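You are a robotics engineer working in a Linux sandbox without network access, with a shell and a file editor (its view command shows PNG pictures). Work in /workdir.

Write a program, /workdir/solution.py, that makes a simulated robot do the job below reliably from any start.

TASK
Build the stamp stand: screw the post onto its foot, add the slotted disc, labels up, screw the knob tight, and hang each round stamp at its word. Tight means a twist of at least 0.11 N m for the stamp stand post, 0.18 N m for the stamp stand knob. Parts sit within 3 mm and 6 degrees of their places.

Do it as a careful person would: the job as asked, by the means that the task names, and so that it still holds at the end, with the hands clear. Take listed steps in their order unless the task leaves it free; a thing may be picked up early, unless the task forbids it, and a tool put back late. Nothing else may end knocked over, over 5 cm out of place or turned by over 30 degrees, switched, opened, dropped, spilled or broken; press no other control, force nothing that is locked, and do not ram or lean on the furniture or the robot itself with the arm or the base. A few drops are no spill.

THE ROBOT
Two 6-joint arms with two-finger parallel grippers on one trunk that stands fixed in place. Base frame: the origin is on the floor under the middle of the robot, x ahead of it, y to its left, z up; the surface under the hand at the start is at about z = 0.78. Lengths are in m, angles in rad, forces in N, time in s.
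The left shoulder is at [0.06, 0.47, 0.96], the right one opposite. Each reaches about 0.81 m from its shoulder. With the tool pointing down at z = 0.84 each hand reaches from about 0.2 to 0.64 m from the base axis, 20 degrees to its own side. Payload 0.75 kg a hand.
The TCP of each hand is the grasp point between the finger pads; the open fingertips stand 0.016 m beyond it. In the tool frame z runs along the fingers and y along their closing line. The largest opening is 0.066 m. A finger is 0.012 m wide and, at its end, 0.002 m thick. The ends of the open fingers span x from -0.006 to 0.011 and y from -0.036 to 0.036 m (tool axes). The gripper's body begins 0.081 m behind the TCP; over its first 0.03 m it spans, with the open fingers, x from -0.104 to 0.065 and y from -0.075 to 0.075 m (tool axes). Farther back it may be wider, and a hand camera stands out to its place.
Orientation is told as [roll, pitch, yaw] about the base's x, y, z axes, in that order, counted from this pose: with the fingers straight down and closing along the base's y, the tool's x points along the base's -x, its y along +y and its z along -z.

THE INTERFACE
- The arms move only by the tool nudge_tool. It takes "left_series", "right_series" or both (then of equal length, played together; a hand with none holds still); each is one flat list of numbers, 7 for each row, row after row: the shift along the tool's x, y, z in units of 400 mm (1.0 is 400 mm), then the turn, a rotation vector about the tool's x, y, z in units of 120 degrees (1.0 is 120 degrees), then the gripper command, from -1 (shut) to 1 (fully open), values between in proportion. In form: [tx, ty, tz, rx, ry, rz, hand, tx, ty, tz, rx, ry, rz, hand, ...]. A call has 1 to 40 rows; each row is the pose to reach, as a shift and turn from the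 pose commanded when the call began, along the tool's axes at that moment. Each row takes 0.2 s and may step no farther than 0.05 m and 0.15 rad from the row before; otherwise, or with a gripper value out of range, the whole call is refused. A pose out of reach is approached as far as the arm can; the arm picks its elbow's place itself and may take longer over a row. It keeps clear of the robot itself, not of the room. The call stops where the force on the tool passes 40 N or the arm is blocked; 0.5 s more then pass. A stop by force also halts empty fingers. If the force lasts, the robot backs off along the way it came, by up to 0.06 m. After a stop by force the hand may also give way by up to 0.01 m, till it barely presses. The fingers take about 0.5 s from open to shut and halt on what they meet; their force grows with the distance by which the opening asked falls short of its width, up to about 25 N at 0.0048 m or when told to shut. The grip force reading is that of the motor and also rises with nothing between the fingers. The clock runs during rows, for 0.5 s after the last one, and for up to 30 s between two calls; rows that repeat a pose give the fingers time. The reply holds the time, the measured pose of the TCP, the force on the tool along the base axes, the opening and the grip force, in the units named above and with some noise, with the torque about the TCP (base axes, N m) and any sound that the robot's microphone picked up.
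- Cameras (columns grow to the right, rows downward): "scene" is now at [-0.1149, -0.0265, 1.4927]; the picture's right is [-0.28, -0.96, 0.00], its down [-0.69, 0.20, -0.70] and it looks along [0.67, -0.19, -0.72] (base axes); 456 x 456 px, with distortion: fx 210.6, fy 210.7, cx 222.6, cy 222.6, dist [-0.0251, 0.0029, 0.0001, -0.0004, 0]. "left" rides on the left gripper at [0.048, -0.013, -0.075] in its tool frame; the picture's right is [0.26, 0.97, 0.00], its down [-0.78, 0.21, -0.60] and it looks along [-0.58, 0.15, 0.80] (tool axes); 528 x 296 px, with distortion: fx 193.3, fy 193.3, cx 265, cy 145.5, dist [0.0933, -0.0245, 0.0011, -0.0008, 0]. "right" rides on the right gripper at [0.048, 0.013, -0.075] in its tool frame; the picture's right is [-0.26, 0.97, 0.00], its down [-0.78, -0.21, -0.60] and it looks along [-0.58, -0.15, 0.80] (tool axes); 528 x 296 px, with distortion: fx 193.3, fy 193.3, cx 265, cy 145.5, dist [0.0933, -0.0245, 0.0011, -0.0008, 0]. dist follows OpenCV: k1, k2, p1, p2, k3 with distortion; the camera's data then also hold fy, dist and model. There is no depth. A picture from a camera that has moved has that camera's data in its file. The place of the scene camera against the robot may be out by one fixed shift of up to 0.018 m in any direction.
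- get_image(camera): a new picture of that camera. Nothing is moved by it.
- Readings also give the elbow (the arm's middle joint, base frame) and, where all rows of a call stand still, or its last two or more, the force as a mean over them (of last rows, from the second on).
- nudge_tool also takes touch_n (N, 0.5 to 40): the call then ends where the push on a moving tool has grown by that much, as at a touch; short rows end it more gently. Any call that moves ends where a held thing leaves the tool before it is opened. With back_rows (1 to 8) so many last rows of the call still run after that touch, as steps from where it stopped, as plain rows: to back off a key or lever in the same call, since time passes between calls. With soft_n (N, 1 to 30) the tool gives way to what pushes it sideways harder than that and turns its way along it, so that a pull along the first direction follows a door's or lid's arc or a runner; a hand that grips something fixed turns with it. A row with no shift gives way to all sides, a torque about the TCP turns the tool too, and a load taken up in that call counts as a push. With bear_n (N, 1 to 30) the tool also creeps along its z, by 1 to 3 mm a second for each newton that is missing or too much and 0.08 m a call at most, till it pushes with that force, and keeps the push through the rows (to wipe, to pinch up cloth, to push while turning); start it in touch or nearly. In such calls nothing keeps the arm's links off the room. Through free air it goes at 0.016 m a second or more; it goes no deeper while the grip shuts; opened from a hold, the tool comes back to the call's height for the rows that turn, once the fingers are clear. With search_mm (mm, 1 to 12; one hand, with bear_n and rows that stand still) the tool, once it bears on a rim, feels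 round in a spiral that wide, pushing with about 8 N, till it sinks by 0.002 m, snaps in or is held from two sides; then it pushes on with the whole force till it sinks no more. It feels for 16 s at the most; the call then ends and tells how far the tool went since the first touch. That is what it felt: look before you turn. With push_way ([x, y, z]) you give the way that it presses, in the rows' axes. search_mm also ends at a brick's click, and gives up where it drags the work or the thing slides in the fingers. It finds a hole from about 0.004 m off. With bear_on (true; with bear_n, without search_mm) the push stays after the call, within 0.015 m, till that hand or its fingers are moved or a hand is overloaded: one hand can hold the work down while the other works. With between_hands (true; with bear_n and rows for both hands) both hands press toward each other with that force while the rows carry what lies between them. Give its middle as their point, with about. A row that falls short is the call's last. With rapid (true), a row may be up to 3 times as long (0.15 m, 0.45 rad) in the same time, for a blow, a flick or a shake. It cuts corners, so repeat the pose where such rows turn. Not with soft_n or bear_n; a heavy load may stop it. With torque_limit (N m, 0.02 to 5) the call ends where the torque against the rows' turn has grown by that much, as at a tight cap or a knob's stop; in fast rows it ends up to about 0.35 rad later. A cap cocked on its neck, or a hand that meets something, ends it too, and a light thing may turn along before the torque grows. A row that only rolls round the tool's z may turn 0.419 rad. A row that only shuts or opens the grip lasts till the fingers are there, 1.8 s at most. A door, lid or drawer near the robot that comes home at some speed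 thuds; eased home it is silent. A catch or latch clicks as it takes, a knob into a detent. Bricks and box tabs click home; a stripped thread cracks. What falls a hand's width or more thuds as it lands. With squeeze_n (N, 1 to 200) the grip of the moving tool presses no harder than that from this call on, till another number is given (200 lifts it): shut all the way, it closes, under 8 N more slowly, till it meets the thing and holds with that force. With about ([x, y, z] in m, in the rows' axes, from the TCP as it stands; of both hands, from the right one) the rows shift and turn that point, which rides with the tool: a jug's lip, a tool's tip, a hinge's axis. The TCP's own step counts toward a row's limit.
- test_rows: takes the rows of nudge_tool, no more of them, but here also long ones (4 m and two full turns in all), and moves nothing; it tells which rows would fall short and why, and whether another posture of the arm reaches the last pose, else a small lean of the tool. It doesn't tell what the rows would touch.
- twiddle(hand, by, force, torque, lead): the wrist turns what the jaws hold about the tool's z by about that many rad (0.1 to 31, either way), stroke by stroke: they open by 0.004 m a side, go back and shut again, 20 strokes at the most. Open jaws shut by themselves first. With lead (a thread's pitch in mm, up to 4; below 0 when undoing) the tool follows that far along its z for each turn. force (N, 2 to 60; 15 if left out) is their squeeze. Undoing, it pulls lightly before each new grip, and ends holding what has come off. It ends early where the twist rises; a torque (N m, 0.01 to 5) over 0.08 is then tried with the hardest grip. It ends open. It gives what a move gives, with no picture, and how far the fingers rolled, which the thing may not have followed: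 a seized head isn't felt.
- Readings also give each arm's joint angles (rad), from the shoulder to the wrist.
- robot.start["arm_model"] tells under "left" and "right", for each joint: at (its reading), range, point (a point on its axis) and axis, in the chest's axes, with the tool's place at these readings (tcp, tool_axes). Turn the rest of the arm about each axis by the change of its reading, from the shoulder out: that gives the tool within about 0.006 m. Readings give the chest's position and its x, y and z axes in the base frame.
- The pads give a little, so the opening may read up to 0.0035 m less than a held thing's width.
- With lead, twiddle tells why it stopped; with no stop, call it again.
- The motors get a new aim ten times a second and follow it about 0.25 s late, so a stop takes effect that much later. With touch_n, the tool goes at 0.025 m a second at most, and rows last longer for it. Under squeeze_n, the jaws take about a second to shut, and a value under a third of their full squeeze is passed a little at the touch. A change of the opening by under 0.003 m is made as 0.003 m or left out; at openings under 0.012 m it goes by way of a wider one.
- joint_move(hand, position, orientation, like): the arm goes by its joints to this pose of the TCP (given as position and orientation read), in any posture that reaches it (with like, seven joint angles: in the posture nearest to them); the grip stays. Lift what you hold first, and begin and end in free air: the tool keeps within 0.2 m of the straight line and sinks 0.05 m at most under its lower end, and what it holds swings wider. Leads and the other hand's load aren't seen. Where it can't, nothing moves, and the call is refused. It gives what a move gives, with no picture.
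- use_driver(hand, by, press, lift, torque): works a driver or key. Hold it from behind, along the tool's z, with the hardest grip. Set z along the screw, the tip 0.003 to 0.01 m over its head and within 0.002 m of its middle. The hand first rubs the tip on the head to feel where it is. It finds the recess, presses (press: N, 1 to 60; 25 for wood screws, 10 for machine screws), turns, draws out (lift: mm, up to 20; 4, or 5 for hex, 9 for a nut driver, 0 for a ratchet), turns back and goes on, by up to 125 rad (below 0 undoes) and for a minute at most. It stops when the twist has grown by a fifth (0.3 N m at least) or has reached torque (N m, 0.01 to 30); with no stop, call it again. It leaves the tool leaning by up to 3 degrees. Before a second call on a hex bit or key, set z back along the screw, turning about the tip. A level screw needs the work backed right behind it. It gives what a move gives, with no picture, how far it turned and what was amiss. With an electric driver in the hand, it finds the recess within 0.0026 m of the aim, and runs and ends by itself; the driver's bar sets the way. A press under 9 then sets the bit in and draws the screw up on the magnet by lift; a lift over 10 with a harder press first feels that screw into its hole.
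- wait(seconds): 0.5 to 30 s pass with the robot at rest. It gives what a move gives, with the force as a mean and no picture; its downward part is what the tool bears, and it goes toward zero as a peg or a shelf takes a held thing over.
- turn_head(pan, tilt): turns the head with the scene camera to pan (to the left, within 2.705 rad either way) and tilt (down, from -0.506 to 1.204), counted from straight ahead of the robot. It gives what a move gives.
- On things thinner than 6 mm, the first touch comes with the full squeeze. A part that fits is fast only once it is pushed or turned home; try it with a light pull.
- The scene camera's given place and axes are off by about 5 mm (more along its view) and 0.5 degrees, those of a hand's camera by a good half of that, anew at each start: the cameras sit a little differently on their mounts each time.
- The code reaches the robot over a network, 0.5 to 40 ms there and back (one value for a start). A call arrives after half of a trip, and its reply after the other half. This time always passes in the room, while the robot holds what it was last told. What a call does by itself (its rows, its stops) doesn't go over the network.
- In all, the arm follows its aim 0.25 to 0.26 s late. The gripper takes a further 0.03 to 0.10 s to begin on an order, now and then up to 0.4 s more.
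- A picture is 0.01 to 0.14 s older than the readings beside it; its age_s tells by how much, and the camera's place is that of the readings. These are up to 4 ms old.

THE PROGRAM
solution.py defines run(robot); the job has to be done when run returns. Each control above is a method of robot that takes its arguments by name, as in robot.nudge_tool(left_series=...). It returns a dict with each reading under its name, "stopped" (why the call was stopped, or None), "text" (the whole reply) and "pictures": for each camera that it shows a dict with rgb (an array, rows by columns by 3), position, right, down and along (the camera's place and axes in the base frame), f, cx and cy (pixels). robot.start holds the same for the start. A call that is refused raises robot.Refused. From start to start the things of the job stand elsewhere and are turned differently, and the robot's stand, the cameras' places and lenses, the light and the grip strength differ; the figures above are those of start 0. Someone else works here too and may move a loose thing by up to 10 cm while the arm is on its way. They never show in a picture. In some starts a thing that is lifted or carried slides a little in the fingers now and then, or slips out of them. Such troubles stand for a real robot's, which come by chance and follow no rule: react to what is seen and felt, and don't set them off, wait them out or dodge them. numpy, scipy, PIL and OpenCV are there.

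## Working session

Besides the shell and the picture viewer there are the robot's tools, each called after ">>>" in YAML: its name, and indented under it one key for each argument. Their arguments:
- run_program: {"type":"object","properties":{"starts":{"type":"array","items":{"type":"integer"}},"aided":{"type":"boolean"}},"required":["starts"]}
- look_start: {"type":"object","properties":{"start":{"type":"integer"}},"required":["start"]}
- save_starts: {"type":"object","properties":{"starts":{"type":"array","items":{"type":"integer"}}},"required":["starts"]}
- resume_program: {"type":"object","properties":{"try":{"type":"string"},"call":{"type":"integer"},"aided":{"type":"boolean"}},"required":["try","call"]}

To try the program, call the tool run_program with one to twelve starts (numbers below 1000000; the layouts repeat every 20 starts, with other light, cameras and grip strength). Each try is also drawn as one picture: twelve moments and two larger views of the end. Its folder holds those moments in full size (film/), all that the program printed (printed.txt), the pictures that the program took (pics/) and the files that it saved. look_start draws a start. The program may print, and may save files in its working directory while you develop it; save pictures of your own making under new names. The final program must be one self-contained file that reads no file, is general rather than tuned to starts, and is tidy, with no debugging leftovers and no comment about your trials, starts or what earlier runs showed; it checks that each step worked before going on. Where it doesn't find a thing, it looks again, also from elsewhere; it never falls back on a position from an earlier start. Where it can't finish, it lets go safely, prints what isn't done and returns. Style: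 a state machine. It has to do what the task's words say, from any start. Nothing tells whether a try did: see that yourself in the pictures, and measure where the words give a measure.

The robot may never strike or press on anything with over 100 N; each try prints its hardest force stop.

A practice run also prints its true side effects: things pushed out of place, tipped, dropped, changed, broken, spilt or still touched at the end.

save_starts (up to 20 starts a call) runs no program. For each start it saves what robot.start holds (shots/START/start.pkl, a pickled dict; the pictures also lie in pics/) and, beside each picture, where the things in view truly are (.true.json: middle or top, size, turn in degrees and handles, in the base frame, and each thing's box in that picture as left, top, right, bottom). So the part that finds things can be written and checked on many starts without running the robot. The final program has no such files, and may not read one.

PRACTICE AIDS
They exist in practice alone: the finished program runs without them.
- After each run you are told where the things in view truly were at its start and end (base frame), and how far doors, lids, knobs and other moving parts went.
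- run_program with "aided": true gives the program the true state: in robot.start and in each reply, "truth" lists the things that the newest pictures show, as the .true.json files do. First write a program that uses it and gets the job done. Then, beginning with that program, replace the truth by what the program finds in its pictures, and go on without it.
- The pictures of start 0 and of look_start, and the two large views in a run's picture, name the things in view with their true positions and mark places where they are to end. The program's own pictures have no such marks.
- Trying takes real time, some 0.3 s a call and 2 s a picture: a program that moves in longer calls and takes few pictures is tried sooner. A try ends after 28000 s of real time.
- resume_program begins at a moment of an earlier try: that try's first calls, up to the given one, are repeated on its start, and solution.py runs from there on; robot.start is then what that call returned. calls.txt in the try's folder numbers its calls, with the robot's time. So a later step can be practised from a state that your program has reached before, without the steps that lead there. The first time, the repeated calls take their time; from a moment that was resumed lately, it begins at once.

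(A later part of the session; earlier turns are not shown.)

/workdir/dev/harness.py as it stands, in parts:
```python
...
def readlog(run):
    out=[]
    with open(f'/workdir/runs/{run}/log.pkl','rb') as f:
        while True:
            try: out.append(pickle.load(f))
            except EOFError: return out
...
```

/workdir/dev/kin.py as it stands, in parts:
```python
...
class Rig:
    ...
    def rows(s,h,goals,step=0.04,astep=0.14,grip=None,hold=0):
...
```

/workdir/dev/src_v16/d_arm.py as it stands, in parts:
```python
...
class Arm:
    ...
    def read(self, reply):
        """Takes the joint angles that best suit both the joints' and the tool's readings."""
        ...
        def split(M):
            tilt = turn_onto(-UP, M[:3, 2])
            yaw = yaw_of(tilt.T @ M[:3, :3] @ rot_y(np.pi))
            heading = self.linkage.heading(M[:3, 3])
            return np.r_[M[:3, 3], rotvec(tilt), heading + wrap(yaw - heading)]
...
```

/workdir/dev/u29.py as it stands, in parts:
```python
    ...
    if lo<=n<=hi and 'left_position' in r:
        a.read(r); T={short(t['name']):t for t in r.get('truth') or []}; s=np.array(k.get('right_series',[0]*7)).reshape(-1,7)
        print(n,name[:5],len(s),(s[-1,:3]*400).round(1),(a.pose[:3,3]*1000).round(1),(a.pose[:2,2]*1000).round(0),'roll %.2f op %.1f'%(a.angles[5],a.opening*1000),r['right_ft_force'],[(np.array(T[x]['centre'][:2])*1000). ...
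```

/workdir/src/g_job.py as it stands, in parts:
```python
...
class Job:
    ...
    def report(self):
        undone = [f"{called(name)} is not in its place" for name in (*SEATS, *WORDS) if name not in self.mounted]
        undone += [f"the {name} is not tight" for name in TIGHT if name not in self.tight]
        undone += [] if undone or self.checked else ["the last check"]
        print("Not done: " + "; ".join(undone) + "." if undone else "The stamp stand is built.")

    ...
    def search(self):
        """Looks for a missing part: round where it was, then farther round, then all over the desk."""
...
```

```bash
cd /workdir/runs; cat > ../dev/sum.py <<'E'
import sys,re,glob
for d in sorted(glob.glob(f'/workdir/runs/{sys.argv[1]}_*')):
    L=open(d+'/dev.txt').read().split('\n'); out=[]; tw=[]
    tries={n:sum(f' over {n} ' in l for l in L) for n in('post','disc','knob')}
    for l in L:
        if ' stroke ' in l and 'True' in l: tw.append('|%.2f:'%float(l.split()[6]))
        if ' tighten ' in l: tw.append('%.2f'%float(l.split()[3]))
    hung=[[float(x) for x in re.search(r'\[([^\[]*?)\] \w+ \[',l[l.index('hung'):]).group(1).split()] for l in L if ' hung ' in l and re.search(r'\[([^\[]*?)\] \w+ \[',l[l.index('hung'):])]
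    print(d.split('/')[-1],list(tries.values()),' '.join(tw),'hung',len(hung),'out %.1f..%.1f'%(min(h[0] for h in hung),max(h[0] for h in hung)) if hung else '','shifts',sum(' shift ' in l for l in L),[l for l in L if 'TROUBLE' in l])
E
python3 ../dev/sum.py 016; grep -E 'over |short|held post|TROUBLE|==|stand by|refind|locate foot' 016_start61/dev.txt | head -50 | sed -E 's/ y-?[0-9]+//g; s/  +/ /g' | cut -c1-160
```

```text
016_start14 [1, 1, 1] |-0.20: 0.18 0.15 0.19 0.16 0.24 |-0.14: 0.21 0.18 0.31 0.41 hung 10 out -1.5..-0.0 shifts 1 []
016_start61 [6, 1, 1] |-0.15: 0.15 0.15 0.19 0.18 |-0.23: -0.03 0.15 0.19 0.23 0.26 0.41 hung 10 out -1.8..-0.3 shifts 1 ['[95 154] TROUBLE the post has swung in the fingers']
016_start64 [1, 1, 1] |-0.17: 0.19 0.19 |-0.19: 0.23 0.41 hung 10 out -1.5..-0.7 shifts 3 []
016_start68 [1, 1, 1] |-0.22: 0.15 0.17 0.23 |-0.02: 0.04 0.18 0.20 0.26 0.37 hung 10 out -1.3..-0.7 shifts 1 []
016_start73 [1, 1, 3] |-0.13: 0.10 0.18 0.17 0.17 0.13 0.18 0.16 0.15 0.15 0.15 0.10 0.11 0.12 0.19 0.11 0.10 0.19 0.12 0.13 0.15 0.19 |-0.14: 0.17 0.14 0.22 0.21 0.16 0.10 0.01 0.08 0.16 0.31 0.37 hung 10 out -1.5..0.4 shifts 0 []
016_start76 [1, 1, 1] |-0.23: 0.15 0.17 0.19 0.22 |-0.19: 0.23 0.21 0.36 hung 11 out -1.9..1.8 shifts 3 []
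016_start77 [1, 3, 1] |-0.16: 0.14 0.15 0.15 0.18 0.15 0.18 0.25 |-0.14: 0.25 0.33 hung 10 out -1.9..0.6 shifts 2 []
016_start78 [1, 1, 1] |-0.21: 0.06 0.12 0.14 0.13 0.15 0.14 0.18 0.15 0.09 0.12 0.20 0.12 |0.01: 0.07 0.19 0.26 0.36 hung 10 out -1.5..0.6 shifts 1 []
016_start79 [1, 1, 1] |-0.24: 0.15 0.18 0.11 0.10 0.17 0.18 0.12 0.15 0.22 |-0.17: 0.22 0.25 0.17 0.13 0.28 0.34 hung 10 out -1.7..0.8 shifts 2 []
[0 0] == SURVEY
[46 72] == PLACE_POST
[59 112] held post sup 0.80/0.81 n 62 d [ 7.2 -0.7 2.9 -17. -118.9 -0.5] at [ 404.4 -195.2 830.5]
[59 112] locate foot sup 0.75/0.77 n 61 d [ 1.6 1. -1.6 5.2 12. -0.3] at [ 397.8 -198.3 778.4]
[65 120] over post post [396, -200, 873] t7; foot [395, -201, 797] t0
[67 122] held post sup 0.65/0.65 n 62 d [-1.6 0.1 0.4 0.1 20.6 -0.2] at [ 400.7 -196.3 816. ]
[67 122] locate foot sup 0.88/0.90 n 49 d [-0.1 -0.2 0.2 2.4 6.6 -0.2] at [ 397.7 -198.5 778.6]
[67 122] short 7.909 [3.02 2.17 8.08] [2.3, 1.4, 8.8] post [398, -199, 873] t9; foot [395, -201, 797] t0
[69 123] held post sup 0.68/0.68 n 62 d [-1.3 0.2 -0.4 3.1 22.2 -0. ] at [ 398.1 -197.8 822.2]
[69 123] locate foot sup 0.83/0.85 n 46 d [-0.9 0.3 0.4 -0.2 -0.2 -0. ] at [ 396.8 -198.1 779. ]
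[71 126] over post post [396, -201, 873] t8; foot [395, -201, 797] t0
[73 128] held post sup 0.76/0.76 n 62 d [-0.9 -0.5 -0.2 -3.9 23.1 -0.2] at [ 401.7 -196.5 814.9]
[73 128] locate foot sup 0.82/0.85 n 48 d [ 0.5 -0.4 -0.4 -0.6 -0.2 -0. ] at [ 397.2 -198.6 778.6]
[73 128] short 6.932 [4.43 2.06 7.06] [2.0, 1.5, 7.2] post [398, -199, 873] t10; foot [395, -201, 797] t0
[75 131] held post sup 0.74/0.74 n 63 d [-1.6 0.5 -0.3 6.8 24.6 -0.4] at [ 394.4 -199. 823.3]
[75 131] locate foot sup 0.90/0.92 n 46 d [-0.2 0.4 0.2 0.3 -0.5 0. ] at [ 397. -198.2 778.8]
[77 134] over post post [393, -200, 873] t8; foot [395, -201, 797] t0
[79 135] held post sup 0.81/0.81 n 63 d [-4.2 -0.3 -0. -1.4 64.8 0.6] at [ 397.1 -196.7 814.5]
[79 135] locate foot sup 0.86/0.87 n 45 d [ 0.5 0.2 -0.4 -1.8 0.6 -0.1] at [ 397.6 -198.1 778.4]
[79 135] short 6.498 [-0.54 1.38 6.87] [-0.2, 0.5, 2.3] post [395, -198, 873] t10; foot [395, -201, 797] t0
[81 138] held post sup 0.78/0.78 n 58 d [ -8.6 0.7 0.1 15.2 137.5 0.6] at [ 391. -204.1 823.2]
[81 138] locate foot sup 0.95/0.97 n 37 d [-0.2 -0.5 0.1 -2.9 -0.6 -0. ] at [ 397.3 -198.5 778.5]
[84 143] over post post [393, -203, 874] t1; foot [395, -201, 797] t0
[86 145] held post sup 0.74/0.75 n 57 d [ 0.2 -0.3 -4. -7.7 -33. 0.1] at [ 398.8 -197.8 809.2]
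[86 145] locate foot sup 0.87/0.90 n 36 d [ 1.1 0.4 -0.5 2.3 9.5 -0.2] at [ 398.4 -198.2 777.9]
[86 145] short 5.344 [0.37 0.38 1.97] [-1.0, 1.5, 0.5] post [394, -201, 872] t0; foot [395, -201, 797] t0
[88 146] held post sup 0.77/0.78 n 57 d [-1.3 0.2 3.3 12.1 80.1 0. ] at [ 396.8 -198.5 825.5]
[88 146] locate foot sup 0.94/0.96 n 27 d [-0.7 -0. 0.4 0.7 5.2 -0. ] at [ 397.7 -198.2 778.3]
[91 151] over post post [394, -201, 875] t2; foot [395, -201, 797] t0
[93 153] held post sup 0.65/0.65 n 58 d [ 0.1 -0. 0.4 2.7 -7.2 -0.1] at [ 397.5 -197.8 807. ]
[93 153] locate foot sup 0.90/0.93 n 38 d [ 1.1 0.3 -0.8 -0.5 10.9 -0.5] at [ 398.8 -198. 777.5]
[93 153] short -1.022 [-1.37 0.16 0.23] [0.9, 0.2, -3.0] post [392, -202, 866] t3; foot [395, -201, 797] t0
[95 154] held post sup 0.70/0.71 n 54 d [-4.3 0.2 -0. -2.7 68.1 -0.5] at [ 397.6 -199. 805.6]
[95 154] TROUBLE the post has swung in the fingers
[95 154] == RECOVER
[102 166] held post sup 0.73/0.76 n 55 d [ 1.4 -0. -0.2 -0.6 -15.3 -1. ] at [356.5 91.2 809.3]
[110 176] == SEARCH
[118 196] stand by knob 0 False knob [305, 105, 789] t0
[118 196] stand by disc 0 False disc [359, -538, 790] t0
[118 196] stand by foot 0.8845597 [ 0.38 -0.21 0.78] foot [380, -213, 797] t0
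[118 196] == SEARCH
[127 224] refind post 0.707346 [[0. 0. 1. ]
[127 224] == PLACE_POST
[136 245] held post sup 0.79/0.81 n 63 d [-0.5 0.7 0.2 10.9 14.1 -0. ] at [ 381. -210.4 823.4]
[136 245] locate foot sup 0.82/0.83 n 44 d [ 1.1 0.8 0.7 -1. 2.9 -0. ] at [ 383.4 -211.2 778.2]
[141 252] over post post [380, -214, 873] t1; foot [380, -213, 797] t0
[143 254] held post sup 0.76/0.79 n 63 d [-0.4 -0.1 0. -2.8 2.4 0.1] at [ 383.6 -210.2 809.1]
[143 254] locate foot sup 0.84/0.87 n 45 d [-0.1 0.3 0. -2.5 3. -0.2] at [ 383.2 -210.9 778.2]
[143 254] short 1.647 [0.36 0.68 1.64] [0.6, 0.4, 0.4] post [381, -213, 868] t0; foot [380, -213, 797] t0
[145 256] held post sup 0.79/0.81 n 63 d [-1. -0.2 0.2 -3.7 7.6 0.1] at [ 383.8 -210.9 806.2]
```

View /workdir/runs/016_start61/film.png

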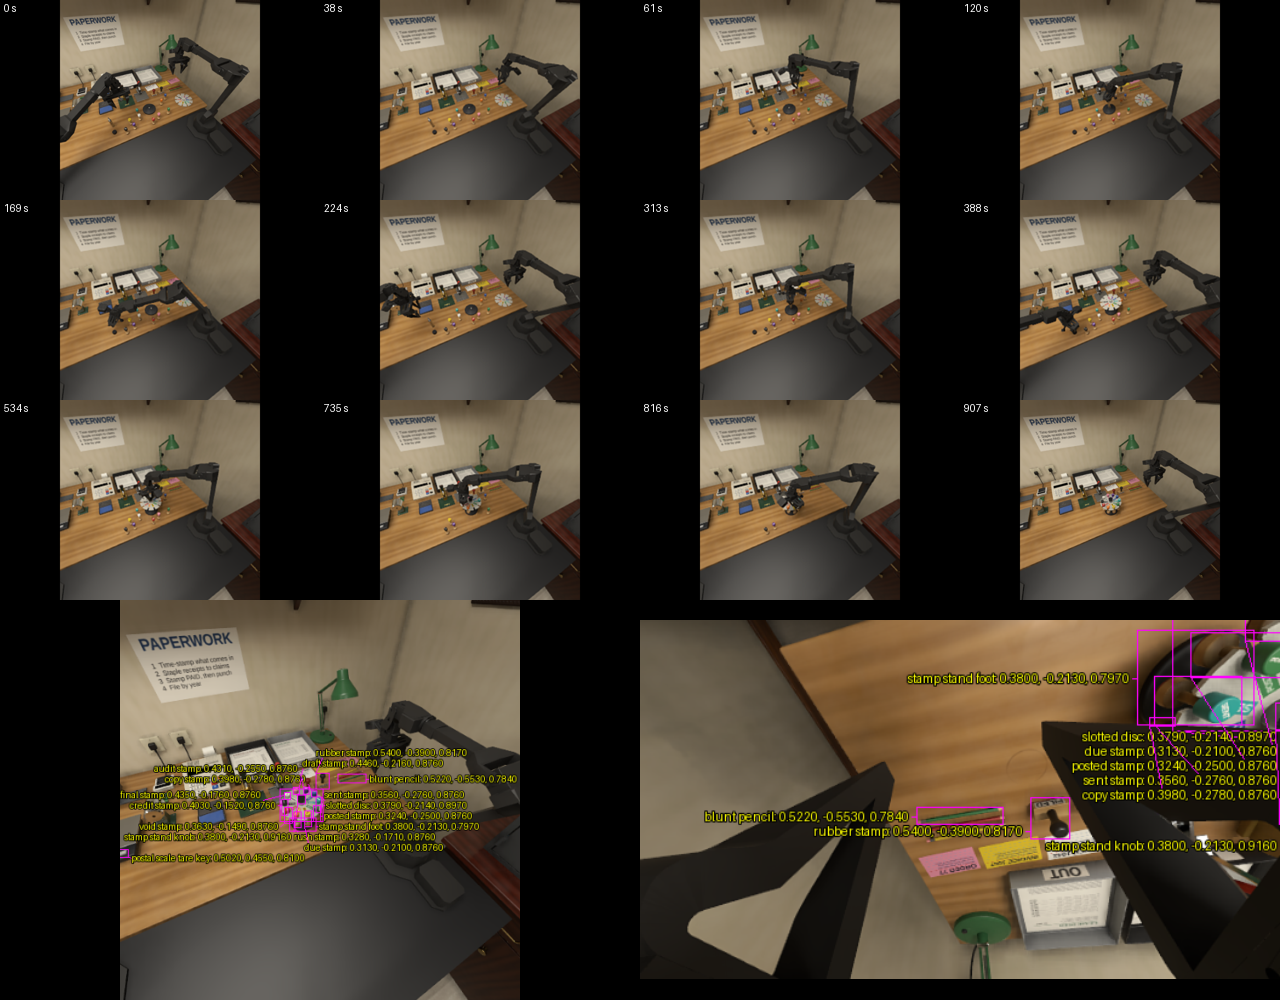

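```bash
cd /workdir/dev; cat > m16.py <<'E'
from harness import *
import glob,re
def short(n): return n.replace('stamp stand ','').replace('slotted ','')
for d in sorted(glob.glob(f'/workdir/runs/{sys.argv[1]}_*')):
    run=d.split('/')[-1]; L=readlog(run); F=sorted(x for x in os.listdir(d) if x.startswith('state_')); T={}
    back=[];fwd=[];ff=[];rows=[]
    st=lambda n:[f[11:-4] for f in F if int(f[6:10])<n][-1]
    for n,name,k,r in L[1:]:
        for t in r.get('truth') or []: T[short(t['name'])]=t
        if not st(n).startswith('SCREW') or 'right_moment' not in r: continue
        s=np.array(k.get('right_series',[0]*7)).reshape(-1,7); roll=s[-1,5]*2.094
        if roll<-1: back.append(r['right_moment'][2])
        if roll>2 and not r['stopped']: fwd.append(r['right_moment'][2])
        if roll>.05: ff.append(r['right_finger_force'])
        if .05<roll<.2 or r['stopped']: rows.append((st(n)[6],'*' if r['stopped'] else '',(T['post']['yaw']-T['foot']['yaw']+180)%360-180,(T['knob']['yaw']-T['post']['yaw']+180)%360-180,T['foot']['yaw']))
    print(run,'back %.3f fwd %.3f force %.1f'%(np.mean(back),np.mean(fwd),np.median(ff)),'| post',' '.join('%s%d'%(r[1],r[2]) for r in rows if r[0]=='P'),'| knob',' '.join('%s%d/%d'%(r[1],r[2],r[3]) for r in rows if r[0]=='K'),'foot',rows[0][4],rows[-1][4])
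E
python3 m16.py 016
```

```text
016_start14 back 0.000 fwd nan force 0.1 | post *-84 -84 -84 -84 -85 -88 | knob *-84/-174 -88/-174 -93/-173 -95/-175 -95/-179 foot 0.0 1.0
016_start61 back 0.010 fwd -0.060 force 0.1 | post *-28 -31 -35 -40 -43 | knob *-44/129 -44/130 -44/129 -44/129 -44/126 -44/124 -44/120 foot -90.0 -90.0
016_start64 back 0.003 fwd nan force 0.1 | post -45 10 65 121 *-108 -107 -111 -115 | knob -115/59 -115/114 -115/169 -115/-136 -115/-80 -115/-25 -115/30 *-113/8 -113/8 -116/8 -116/5 foot -46.0 -46.0
016_start68 back -0.003 fwd nan force 0.1 | post *-41 -41 -41 -42 | knob *-45/-150 -45/-153 -45/-157 -47/-159 -48/-162 -48/-167 foot -95.0 -95.0
016_start73 back -0.010 fwd 0.010 force 21.9 | post *21 21 21 21 21 21 20 20 20 20 20 21 21 21 21 21 21 21 21 21 21 21 | knob *20/149 20/145 18/146 15/145 13/143 13/143 13/143 13/143 13/143 14/143 14/139 14/136 foot -147.0 -148.0
016_start76 back 0.003 fwd 0.000 force 0.1 | post *67 67 67 67 65 | knob *72/-4 69/-4 64/-4 63/-6 foot 163.0 163.0
016_start77 back -0.013 fwd -0.060 force 0.1 | post *67 66 63 60 60 60 60 60 | knob *60/-62 60/-65 59/-68 foot -164.0 -164.0
016_start78 back -0.027 fwd nan force 19.8 | post *131 131 131 131 131 131 131 131 131 131 131 131 131 | knob *131/-149 131/-153 131/-157 130/-160 130/-164 foot 83.0 83.0
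016_start79 back -0.023 fwd 0.030 force 32.7 | post *11 9 8 8 8 8 8 8 8 8 | knob *8/-89 8/-92 8/-96 8/-96 8/-96 8/-96 8/-99 foot -97.0 -96.0
numpy/_core/fromnumeric.py:3860: RuntimeWarning: Mean of empty slice.
  return _methods._mean(a, axis=axis, dtype=dtype,
numpy/_core/_methods.py:144: RuntimeWarning: invalid value encountered in scalar divide
  ret = ret.dtype.type(ret / rcount)
```

```bash
cd /workdir; wc -l src/*.py; cat src/g_job.py
```

```text
  184 src/a_base.py
  408 src/b_vision.py
  289 src/c_find.py
  240 src/d_arm.py
   21 src/devlog.py
  166 src/e_room.py
  264 src/f_bench.py
  517 src/g_job.py
 2089 total
from f_bench import *  # BUILD
# ---------------------------------------------------------------- the job

# What a part sits on, and three heights: of its seat over that part's base, of the stud's tip over
# the seat, and of the place over the seat where the part rests before it is screwed down.
Seat = collections.namedtuple("Seat", "base height stud rest")
SEATS = {"post": Seat("foot", 0.0225, 0.0118, 0.0048), "disc": Seat("post", 0.084, 0.032, 0.0),
         "knob": Seat("disc", 0.02, 0.012, 0.0075)}
TIGHT = {"post": (0.11, 0.18), "knob": (0.18, 0.25)}  # the twist asked, and the twist aimed at (N m)
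ROLL_LIMIT = 2.7                  # of the wrist, either way
NECK_AT, HEAD_AT = 0.0675, 0.051  # a hung stamp's distance from the post, and its head's underside
ENTRY, LIFTED = 0.0355, 0.022     # a stamp goes into its slot from this far out, and this much raised
STAND_REACH = 0.135               # stamps that stand nearer to the post can be in the way
EASY = 2.5                        # the cost of a grasp that is not worth improving
PATIENCE = 6                      # failures after which a part is given up


class State(enum.Enum):
    SURVEY = enum.auto()
    PLACE_POST = enum.auto()
    SCREW_POST = enum.auto()
    PLACE_DISC = enum.auto()
    PLACE_KNOB = enum.auto()
    SCREW_KNOB = enum.auto()
    READ_LABELS = enum.auto()
    HANG_STAMP = enum.auto()
    CHECK = enum.auto()
    RECOVER = enum.auto()
    SEARCH = enum.auto()
    FINISH = enum.auto()
    END = enum.auto()


class Job:
    """The state machine. Each step records what it has achieved, and the next state follows from that."""

    def __init__(self, robot):
        self.robot = robot
        self.bench = Bench(robot)
        self.room, self.arms, self.arm = self.bench.room, self.bench.arms, self.bench.right
        self.places = self.room.places
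        self.mounted, self.tight = set(), set()
        self.missing = set()  # parts to look for; the foot stands for the whole stand
        self.slots = {}       # the turn of each word's slot from the disc's x axis
        self.labels_read = self.checked = False
        self.part, self.trouble, self.failures = "foot", None, collections.Counter()
        self.state = State.SURVEY

    def run(self):
        steps = {
            State.SURVEY: self.survey,
            State.PLACE_POST: lambda: self.place("post"),
            State.SCREW_POST: lambda: self.screw("post"),
            State.PLACE_DISC: self.place_disc,
            State.PLACE_KNOB: lambda: self.place("knob"),
            State.SCREW_KNOB: lambda: self.screw("knob"),
            State.READ_LABELS: self.read_labels,
            State.HANG_STAMP: self.hang_next,
            State.CHECK: self.check,
            State.RECOVER: self.recover,
            State.SEARCH: self.search,
            State.FINISH: self.finish,
        }
        while self.state is not State.END:
            checkpoint(self)  # BUILD
            try:
                steps[self.state]()
                self.state = self.next_state()
            except (Trouble, self.robot.Refused) as trouble:
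                print(f"{self.state.name}: {trouble}")
                log("TROUBLE", trouble)  # BUILD
                self.state = self.state_after(trouble)
        self.report()

    def next_state(self):
        """The first step that is still to do."""
        if self.state is State.FINISH:
            return State.END
        for state, due in ((State.FINISH, any(map(self.given_up, ("foot", *SEATS)))),
                           (State.SURVEY, not self.places),
                           (State.SEARCH, self.sought()),
                           (State.PLACE_POST, "post" not in self.mounted),
                           (State.SCREW_POST, "post" not in self.tight),
                           (State.PLACE_DISC, "disc" not in self.mounted),
                           (State.PLACE_KNOB, "knob" not in self.mounted),
                           (State.SCREW_KNOB, "knob" not in self.tight),
                           (State.READ_LABELS, not self.labels_read),
                           (State.HANG_STAMP, self.loose_stamps()),
                           (State.CHECK, not self.checked)):
            if due:
                return state
        return State.FINISH

    def state_after(self, trouble):
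        """Notes a failure and what it puts in doubt."""
        if self.state is State.FINISH:
            return State.END
        self.trouble = trouble
        self.failures[self.part] += 1
        lost = trouble.name if isinstance(trouble, Lost) else None
        self.missing |= {lost} if lost in WORDS else {lost or self.part, "foot"}
        return State.FINISH if self.state is State.RECOVER and self.given_up(self.part) else State.RECOVER

    def given_up(self, name):
        return self.failures[name] >= PATIENCE

    def sought(self):
        return [name for name in ("foot", *SEATS, *WORDS) if name in self.missing and not self.given_up(name)]

    def loose_stamps(self):
        return [word for word in WORDS if word not in self.mounted and not self.given_up(word)]

    def report(self):
        undone = [f"{called(name)} is not in its place" for name in (*SEATS, *WORDS) if name not in self.mounted]
        undone += [f"the {name} is not tight" for name in TIGHT if name not in self.tight]
        undone += [] if undone or self.checked else ["the last check"]
        print("Not done: " + "; ".join(undone) + "." if undone else "The stamp stand is built.")

    # ------------------------------------------------------------ where things belong

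    def seat(self, name, raised=0.0):
        if name in WORDS:
            slot = self.places["disc"] @ frame(rot_z(self.slots[name]))
            return slot @ frame(None, (NECK_AT, 0, Disc.PLATE - HEAD_AT + raised))
        return shifted(self.places[SEATS[name].base], (SEATS[name].height + raised) * UP)

    def goal(self, name):
        seat = self.seat(name)
        if name in WORDS:
            return Goal(seat, (ENTRY * seat[:3, 0] + LIFTED * UP, LIFTED * UP), ("disc",), yaw_of(seat))
        return Goal(seat, ((SEATS[name].stud + 0.015) * UP,), ("foot", "post", "disc"))

    def centre_stand(self, place):
        """Notes that the stand's axis runs through this place."""
        for name in {"foot"} | self.mounted - set(WORDS):
            self.places[name] = shifted(self.places[name], (place - self.places[name])[:3, 3] * [1, 1, 0])
        for word in self.mounted & set(WORDS):
            self.places[word] = self.seat(word)

    def locate_stand(self, view, name):
        """Corrects the place of the whole stand from one of its parts."""
        self.centre_stand(self.bench.locate(view, name))

    # ------------------------------------------------------------ getting a part into the hand

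    def direct_grasp(self, name, limit=np.inf):
        return self.room.best_grasp(self.arm, name, Goal(self.places[name]), self.goal(name), limit=limit)

    def shift_aside(self, name, goals=(), keep_off=(), limit=np.inf):
        """Stands the part where the right hand can take it well; tells whether there was such a place."""
        if name in WORDS:
            keep_off = (*keep_off, (self.places["foot"][:2, 3], STAND_REACH))
        return self.bench.shift(name, goals, keep_off, limit)

    def make_room(self, name):
        """Moves away the nearest stamp that stands close to this part, if there is one."""
        middle, radius = footprint(name, self.places[name])
        distances = {word: np.linalg.norm(self.places[word][:2, 3] - middle)
                     for word in self.loose_stamps() if word != name}
        return any(self.shift_aside(word, keep_off=[(middle, radius + 0.12)])
                   for word in sorted(distances, key=distances.get) if distances[word] < radius + 0.12)

    def take(self, name):
        """Gets the part into the right hand; returns the hand's pose for putting it in its place."""
        self.part = name
        if self.arm.held == name:
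            cost, pose = self.room.best_yaw(self.arm, name, self.goal(name), self.arm.lean)
            if cost < np.inf:
                return pose
        if self.arm.held:
            self.bench.put_back(self.arm)
        for _ in range(5):
            cost, poses = self.direct_grasp(name)
            log("take", name, cost, poses and 180 - np.degrees(tilt_of(poses[0])))  # BUILD
            if cost > EASY and self.shift_aside(name, [self.goal(name)], limit=cost - 1.5):
                cost, poses = self.direct_grasp(name)
            if poses:
                self.bench.pick(self.arm, name, poses[0])
                return poses[1]
            if not self.make_room(name):
                break
        raise Trouble(f"there is no way to take {called(name)}")

    # ------------------------------------------------------------ building the stand

    def survey(self):
        self.bench.calibrate(self.bench.survey())
        if "foot" not in self.places or len(self.places) < 6:
            self.places.clear()
            raise Trouble("too few of the parts show")
        self.missing = set(SHAPES) - set(self.places)

    def in_the_way(self, word):
        """Whether the stamp would be hard to take with the disc above it."""
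        if self.distance(word) > STAND_REACH:
            return False
        room = copy.deepcopy(self.room)
        room.places["disc"] = self.seat("disc")
        return not room.best_grasp(self.arm, word, Goal(self.places[word]), limit=1.6)[1]

    def place_disc(self):
        """The disc will hide the post, so the post is located first, from the pose that the hand will have."""
        self.part = "disc"
        for word in filter(self.in_the_way, self.loose_stamps()):
            self.shift_aside(word)
        _, poses = self.room.best_grasp(self.arm, "disc", self.goal("disc"))
        if poses:
            self.arm.aimed_opening = gape("disc")
            self.bench.travel(self.arm, shifted(poses[0], (SEATS["disc"].stud + 0.01) * UP))
            self.locate_stand(self.arm.look(), "post")
        self.place("disc")

    def look_in_hand(self, pose, base):
        """Locates the held part, which the hand is to hold upright in this pose, and the stand by its base."""
        view = self.bench.look_at_held(self.arm, strict=self.failures[self.part] < 2)
        if tilt_of(pose @ self.arm.hold) > 0.25:
            raise Trouble(f"{called(self.arm.held)} has swung in the fingers")
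        if self.arm.held != "disc":
            self.locate_stand(view, base)

    def place(self, name):
        """Slides a part onto its stud, trying round about the first aim where it does not go on."""
        arm, (base, _, stud, rest) = self.arm, SEATS[name]
        pose = self.take(name)

        def hand(raised):
            return shifted(upright_hand(pose, arm.hold, self.seat(name, raised)), offset)

        def press_to(raised):
            """Lowers the part toward this height over its seat; returns how far it stays short, as felt and as seen."""
            arm.move(hand(raised), speed=SLOW / 2, free=False)
            felt = (arm.pose - hand(raised))[2, 3]
            self.look_in_hand(pose, base)
            log("short", felt * 1000, (arm.pose @ arm.hold - self.seat(name, raised))[:3, 3] * 1000, arm.reply["right_ft_force"], truth(name, base))  # BUILD
            return felt, (arm.pose @ arm.hold - self.seat(name, raised))[2, 3]

        def goes_on():
            """Whether the part passes the stud's tip, and then comes to rest where it should."""
            felt, seen = press_to(stud - 0.005)
            if felt > 0.0022 or seen > 0.003:
                return False
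            felt, seen = press_to(rest - 0.0045)
            return 0.0015 < felt < 0.0068 and seen < 0.0075 and apart(arm.pose @ arm.hold, self.seat(name)) < 0.004
        for offset in (0 * UP, *(0.0014 * spokes(np.array([0, 2, 4, 1, 3, 5]) * np.pi / 3 + self.failures[name])[0])):
            self.bench.travel(arm, hand(stud + 0.01))
            self.look_in_hand(pose, base)
            arm.glide(hand(stud + 0.01), hand(stud + 0.002), 0.0007)
            log("over", name, truth(name, base))  # BUILD
            if goes_on():
                break
        else:
            raise Trouble(f"the {name} does not go onto the stud")
        arm.ease_off()
        self.bench.let_go(arm, self.seat(name, rest))
        found = self.bench.locate(arm.look(), name)
        log("placed", truth(name, base))  # BUILD
        if apart(found, self.seat(name)) > 0.005 or (found - self.seat(name, rest))[2, 3] > 0.0035:
            raise Lost(name)
        self.mounted.add(name)
        self.tight.discard(name)

    def grip_to_turn(self, name, roll):
        """Grips the part on the tool's axis, the wrist rolled this far, and bears down on the stand."""
        arm = self.arm

        def hand():
            place = self.places[name]
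            return grasp(name, place, arm.linkage.heading(place[:3, 3]) - roll, 0.0, off_axis=0.0)
        if not arm.bends_to(hand()) or arm.linkage.overreach(hand(), arm.FULL_REACH).any():
            raise Trouble("the stand is out of reach")
        arm.aimed_opening = gape(name)
        arm.regain_track()
        if np.linalg.norm((arm.pose - hand())[:3, 3]) < 0.01:
            arm.roll(roll - arm.angles[5])
        else:
            self.bench.travel(arm, backed_off(hand()))
            self.locate_stand(arm.look(), name)
        arm.move(hand(), speed=SLOW)
        self.locate_stand(arm.look(), name)
        arm.settle(hand(), 0.001)
        self.bench.close_on(arm, name)
        arm.bear_down(0.0035)

    def gap(self, name):
        return (self.places[name] - self.seat(name))[2, 3]

    def run_down(self, name):
        """One long stroke, slower near the seat; tells whether the twist rose."""
        step = 0.41 if self.gap(name) > 0.002 else 0.2
        stopped = self.arm.roll(ROLL_LIMIT - self.arm.angles[5], step, torque_limit=0.1)
        log("stroke", step, bool(stopped), self.arm.angles[5], self.arm.twist(), self.arm.reply["right_ft_force"], truth(name, "foot", "disc"))  # BUILD
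        return bool(stopped)

    def tighten(self, name):
        """Turns on in short steps till the twist is ample, or enough and no longer rising; returns the twists."""
        (asked, aim), twists = TIGHT[name], []
        while len(twists) < 6 or len(twists) < 24 and max(twists[-6:]) > 0.07:
            self.arm.roll(0.08)
            twists.append(self.arm.twist(3))
            log("tighten", twists[-1], truth(name, "foot", "disc"))  # BUILD
            ample = twists[-1] > aim + 0.07 or sum(twists[-2:]) > 2 * aim
            if ample or len(twists) >= 12 and np.mean(twists[-6:]) > asked + 0.03:
                self.tight.add(name)
                break
        return twists

    def screw(self, name):
        """Runs the part down in long strokes, then tightens it."""
        arm, self.part, seated = self.arm, name, False
        for _ in range(14):
            self.grip_to_turn(name, -1.5 if seated else -ROLL_LIMIT)
            seated = self.tighten(name)[-1] > 0.07 if seated else self.run_down(name)
            arm.ease_off()
            arm.set_opening(gape(name))
            if name in self.tight:
                break
        else:
            raise Trouble(f"the {name} does not come tight")
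        arm.back_off(HOVER)
        view = arm.look()
        self.locate_stand(view, name)
        self.locate_stand(view, SEATS[name].base)
        log("gap", self.gap(name) * 1000, truth(name, "foot", "disc"))  # BUILD
        if self.gap(name) > 0.003:
            self.tight.remove(name)
            raise Trouble(f"the {name} is not down on its seat")

    # ------------------------------------------------------------ hanging the stamps

    def views_of_disc(self):
        self.part = "disc"
        return self.bench.views_round(self.places["disc"][:3, 3], 0.0, 0.2)

    def read_labels(self):
        """Matches the labels to the stamps by their colours."""
        sights = []
        for view in self.views_of_disc():
            self.locate_stand(view, "disc")
            sights.append(sight_of(view, "disc", self.places["disc"], CLOSE_UP, 0.002))
        likeness = label_colours(sights)
        labels, words = linear_sum_assignment(-likeness)
        log("labels", [WORDS[k] for k in words], likeness[labels, words])  # BUILD
        if np.sort(likeness[labels, words])[1] < 0.15:
            raise Trouble("the labels are not clear")
        self.slots = {WORDS[word]: label * np.pi / 5 for label, word in zip(labels, words)}
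        self.centre_stand(self.places["disc"])
        self.labels_read = True

    def hang_next(self):
        """Hangs a stamp: first those close to the stand, then those that are easy to take."""
        self.checked = False
        words = sorted(self.loose_stamps(), key=lambda word: (self.failures[word], self.distance(word)))
        begun = (word for word in words if word == self.arm.held or hangs(word, self.places[word]))
        easy = (word for word in words if self.distance(word) < STAND_REACH and not self.failures[word]
                or self.direct_grasp(word, EASY)[1])
        self.part = word = next(itertools.chain(begun, easy, words))
        if word == self.arm.held or not hangs(word, self.places[word]):
            self.thread_in(word)
        else:
            self.grip_hanging(word)
        for attempt in range(3):
            if attempt:
                self.grip_hanging(word)
            if self.seat_stamp(word):
                return self.mounted.add(word)
        raise Trouble(f"the {word} stamp does not stay at the end of its slot")

    def distance(self, word):
        return apart(self.places[word], self.places["foot"]) if word in self.places else 0.0

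    def hand_at_slot(self, pose, out, raised):
        """The pose, turned as the given one, that holds the stamp this far out from its seat and raised."""
        seat = self.seat(self.arm.held, raised)
        return upright_hand(pose, self.arm.hold, shifted(seat, out * seat[:3, 0]))

    def thread_in(self, word):
        """Takes the stamp and slides its neck into its slot."""
        pose = self.take(word)
        self.bench.travel(self.arm, self.hand_at_slot(pose, ENTRY, LIFTED))
        self.look_in_hand(pose, "disc")
        entry, mouth, end = (self.hand_at_slot(pose, out, LIFTED) for out in (ENTRY, 0.0235, 0.0))
        self.arm.glide(entry, mouth, 0.001)
        self.arm.move(end, speed=SLOW / 2, free=False)
        log("in", between(self.seat(word), self.arm.pose @ self.arm.hold)[:3] * 1000, truth(word, "disc"))  # BUILD

    def grip_hanging(self, word):
        goal = Goal(self.places[word], touching=("disc",), facing=yaw_of(self.seat(word)))
        cost, poses = self.room.best_grasp(self.arm, word, goal)
        if not poses:
            raise Trouble(f"there is no way to take the hanging {word} stamp")
        self.bench.grip(self.arm, word, poses[0])

    def seat_stamp(self, word):
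        """Lowers the held stamp at the end of its slot and lets go; tells whether it hangs well."""
        arm = self.arm
        arm.move(*(self.hand_at_slot(arm.pose, -0.0015, raised) for raised in (0.003, -0.001)),
                 speed=SLOW / 2, free=False)
        self.bench.let_go(arm, self.seat(word))
        view = arm.look()
        found = self.bench.locate(view, word)
        self.locate_stand(view, "disc")
        miss = between(self.seat(word), found)[:3]
        log("hung", word, miss * 1000, truth(word, "disc"))  # BUILD
        return miss[0] < 0.0018 and np.linalg.norm(miss) < 0.0035

    def check(self):
        """Looks at the finished stand from all sides."""
        misses = collections.defaultdict(list)
        for view in self.views_of_disc():
            self.locate_stand(view, "disc")
            for name in sorted(self.mounted - {"post", "disc"}):
                sight = self.bench.sight(view, name, 0.003)
                if sight.count and sight.shown > 0.5:
                    miss = np.linalg.norm(between(self.places[name], sight.place)[:3])
                    misses[name].append(miss if sight.convincing else np.inf)
        for name, seen in misses.items():
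            log("check", name, np.array(seen) * 1000)  # BUILD
            if min(seen) > 0.0025:
                self.part = name
                raise Lost(name)
        self.checked = True

    # ------------------------------------------------------------ when something has gone wrong

    def recover(self):
        """Raises the hands, and empties them unless it is only the stand that has to be found again."""
        only_stand = isinstance(self.trouble, Lost) and self.trouble.name in ("foot", "disc")
        for arm in self.arms:
            self.withdraw(arm)
            if arm.held and (arm.held == "disc" or not only_stand):
                self.bench.put_back(arm)
                self.withdraw(arm)

    def withdraw(self, arm):
        """Takes the hand up clear of all parts, noting the loss of what it held."""
        arm.rest(1.0)
        if arm.held:
            arm.set_opening(0.0)
            if not self.bench.grips(arm, arm.held):
                self.places[arm.held] = standing(arm.pose[:2, 3])
                self.missing.add(arm.held)
                arm.held = None
        if arm.held in WORDS and "disc" in self.mounted:
            stamp = arm.pose @ arm.hold
            out = (stamp - self.places["disc"])[:3, 3] * [1, 1, 0]
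            if stamp[2, 3] < self.places["disc"][2, 3] and np.linalg.norm(out) < NECK_AT + ENTRY - 0.004:
                arm.push(unit(out) * (NECK_AT + ENTRY) - out)
        if not arm.held and arm.aimed_opening == 0:
            arm.set_opening(min(arm.opening + 0.012, FULL_OPENING))
        if self.bench.aloft(arm, arm.pose)[2, 3] > arm.pose[2, 3] + 0.002:
            arm.back_off(HOVER)
            arm.regain_track()
            arm.move(self.bench.aloft(arm, arm.pose))

    def search(self):
        """Looks for a missing part: round where it was, then farther round, then all over the desk."""
        self.part = name = self.sought()[0]
        last = self.places.get("disc" if name == "foot" and "disc" in self.mounted else name, self.places["foot"])
        views = []
        for radius in (0.0, 0.12, None):
            views += self.bench.survey() if radius is None else self.bench.views_round(last[:3, 3], radius, 0.28)
            if self.find_stand(views) if name == "foot" else self.find_part(name, views):
                return self.missing.remove(name)
        print(f"There is no sign of {called(name)}.")
        self.failures[name] = PATIENCE

    def find_stand(self, views):
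        """Finds the stand by its topmost part that shows; parts that should be above that are then missing."""
        self.labels_read = False
        heights = {"knob": self.places["knob"][2, 3] if "knob" in self.mounted else None,
                   "disc": self.seat("disc")[2, 3] if "post" in self.tight else None, "foot": DESK_Z}
        for name, height in heights.items():
            merit, place, _ = find(name, views, Plan(), base=height) if height else (0.0, None, [])
            log("stand by", name, merit, place is not None and place[:3, 3], truth(name))  # BUILD
            if merit > CONVINCING:
                break
        else:
            return False
        if name == "foot":
            self.missing |= self.mounted - {"post"}
        elif name == "disc":
            self.places["disc"] = place
            self.mounted.add("disc")
            self.missing = self.missing - {"disc"} | self.mounted & {"knob"}
        else:
            self.missing -= {"disc", "knob"}
        self.centre_stand(place)
        return True

    def find_part(self, name, views):
        """Finds a part on the stand or on the desk. A stamp on the stand is left to be seated again."""
        self.mounted.discard(name)
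        if self.slots if name in WORDS else name == "post" or SEATS[name].base in self.mounted:
            way = np.array([0.012, 0, 0] if name in WORDS else [0, 0, SEATS[name].rest])
            merit, place = likeliest(*(confirm(name, views, self.seat(name) @ frame(None, way * share), CLOSE_UP)
                                       for share in (0, 0.5, 1)))
            log("on stand", name, merit, truth(name))  # BUILD
            if merit > (CONVINCING if name in WORDS else CERTAIN):
                self.places[name] = standing(place[:2, 3], place[2, 3], yaw_of(place))
                self.mounted |= {name} - set(WORDS)
                return True
        place = self.bench.find_on_desk(name, views)
        if place is not None:
            self.places[name] = place
        return place is not None

    def finish(self):
        for arm in self.arms:
            self.withdraw(arm)
            if arm.held:
                self.bench.put_back(arm)
        for arm in self.arms:
            self.bench.park(arm)


def run(robot):
    Job(robot).run()
```

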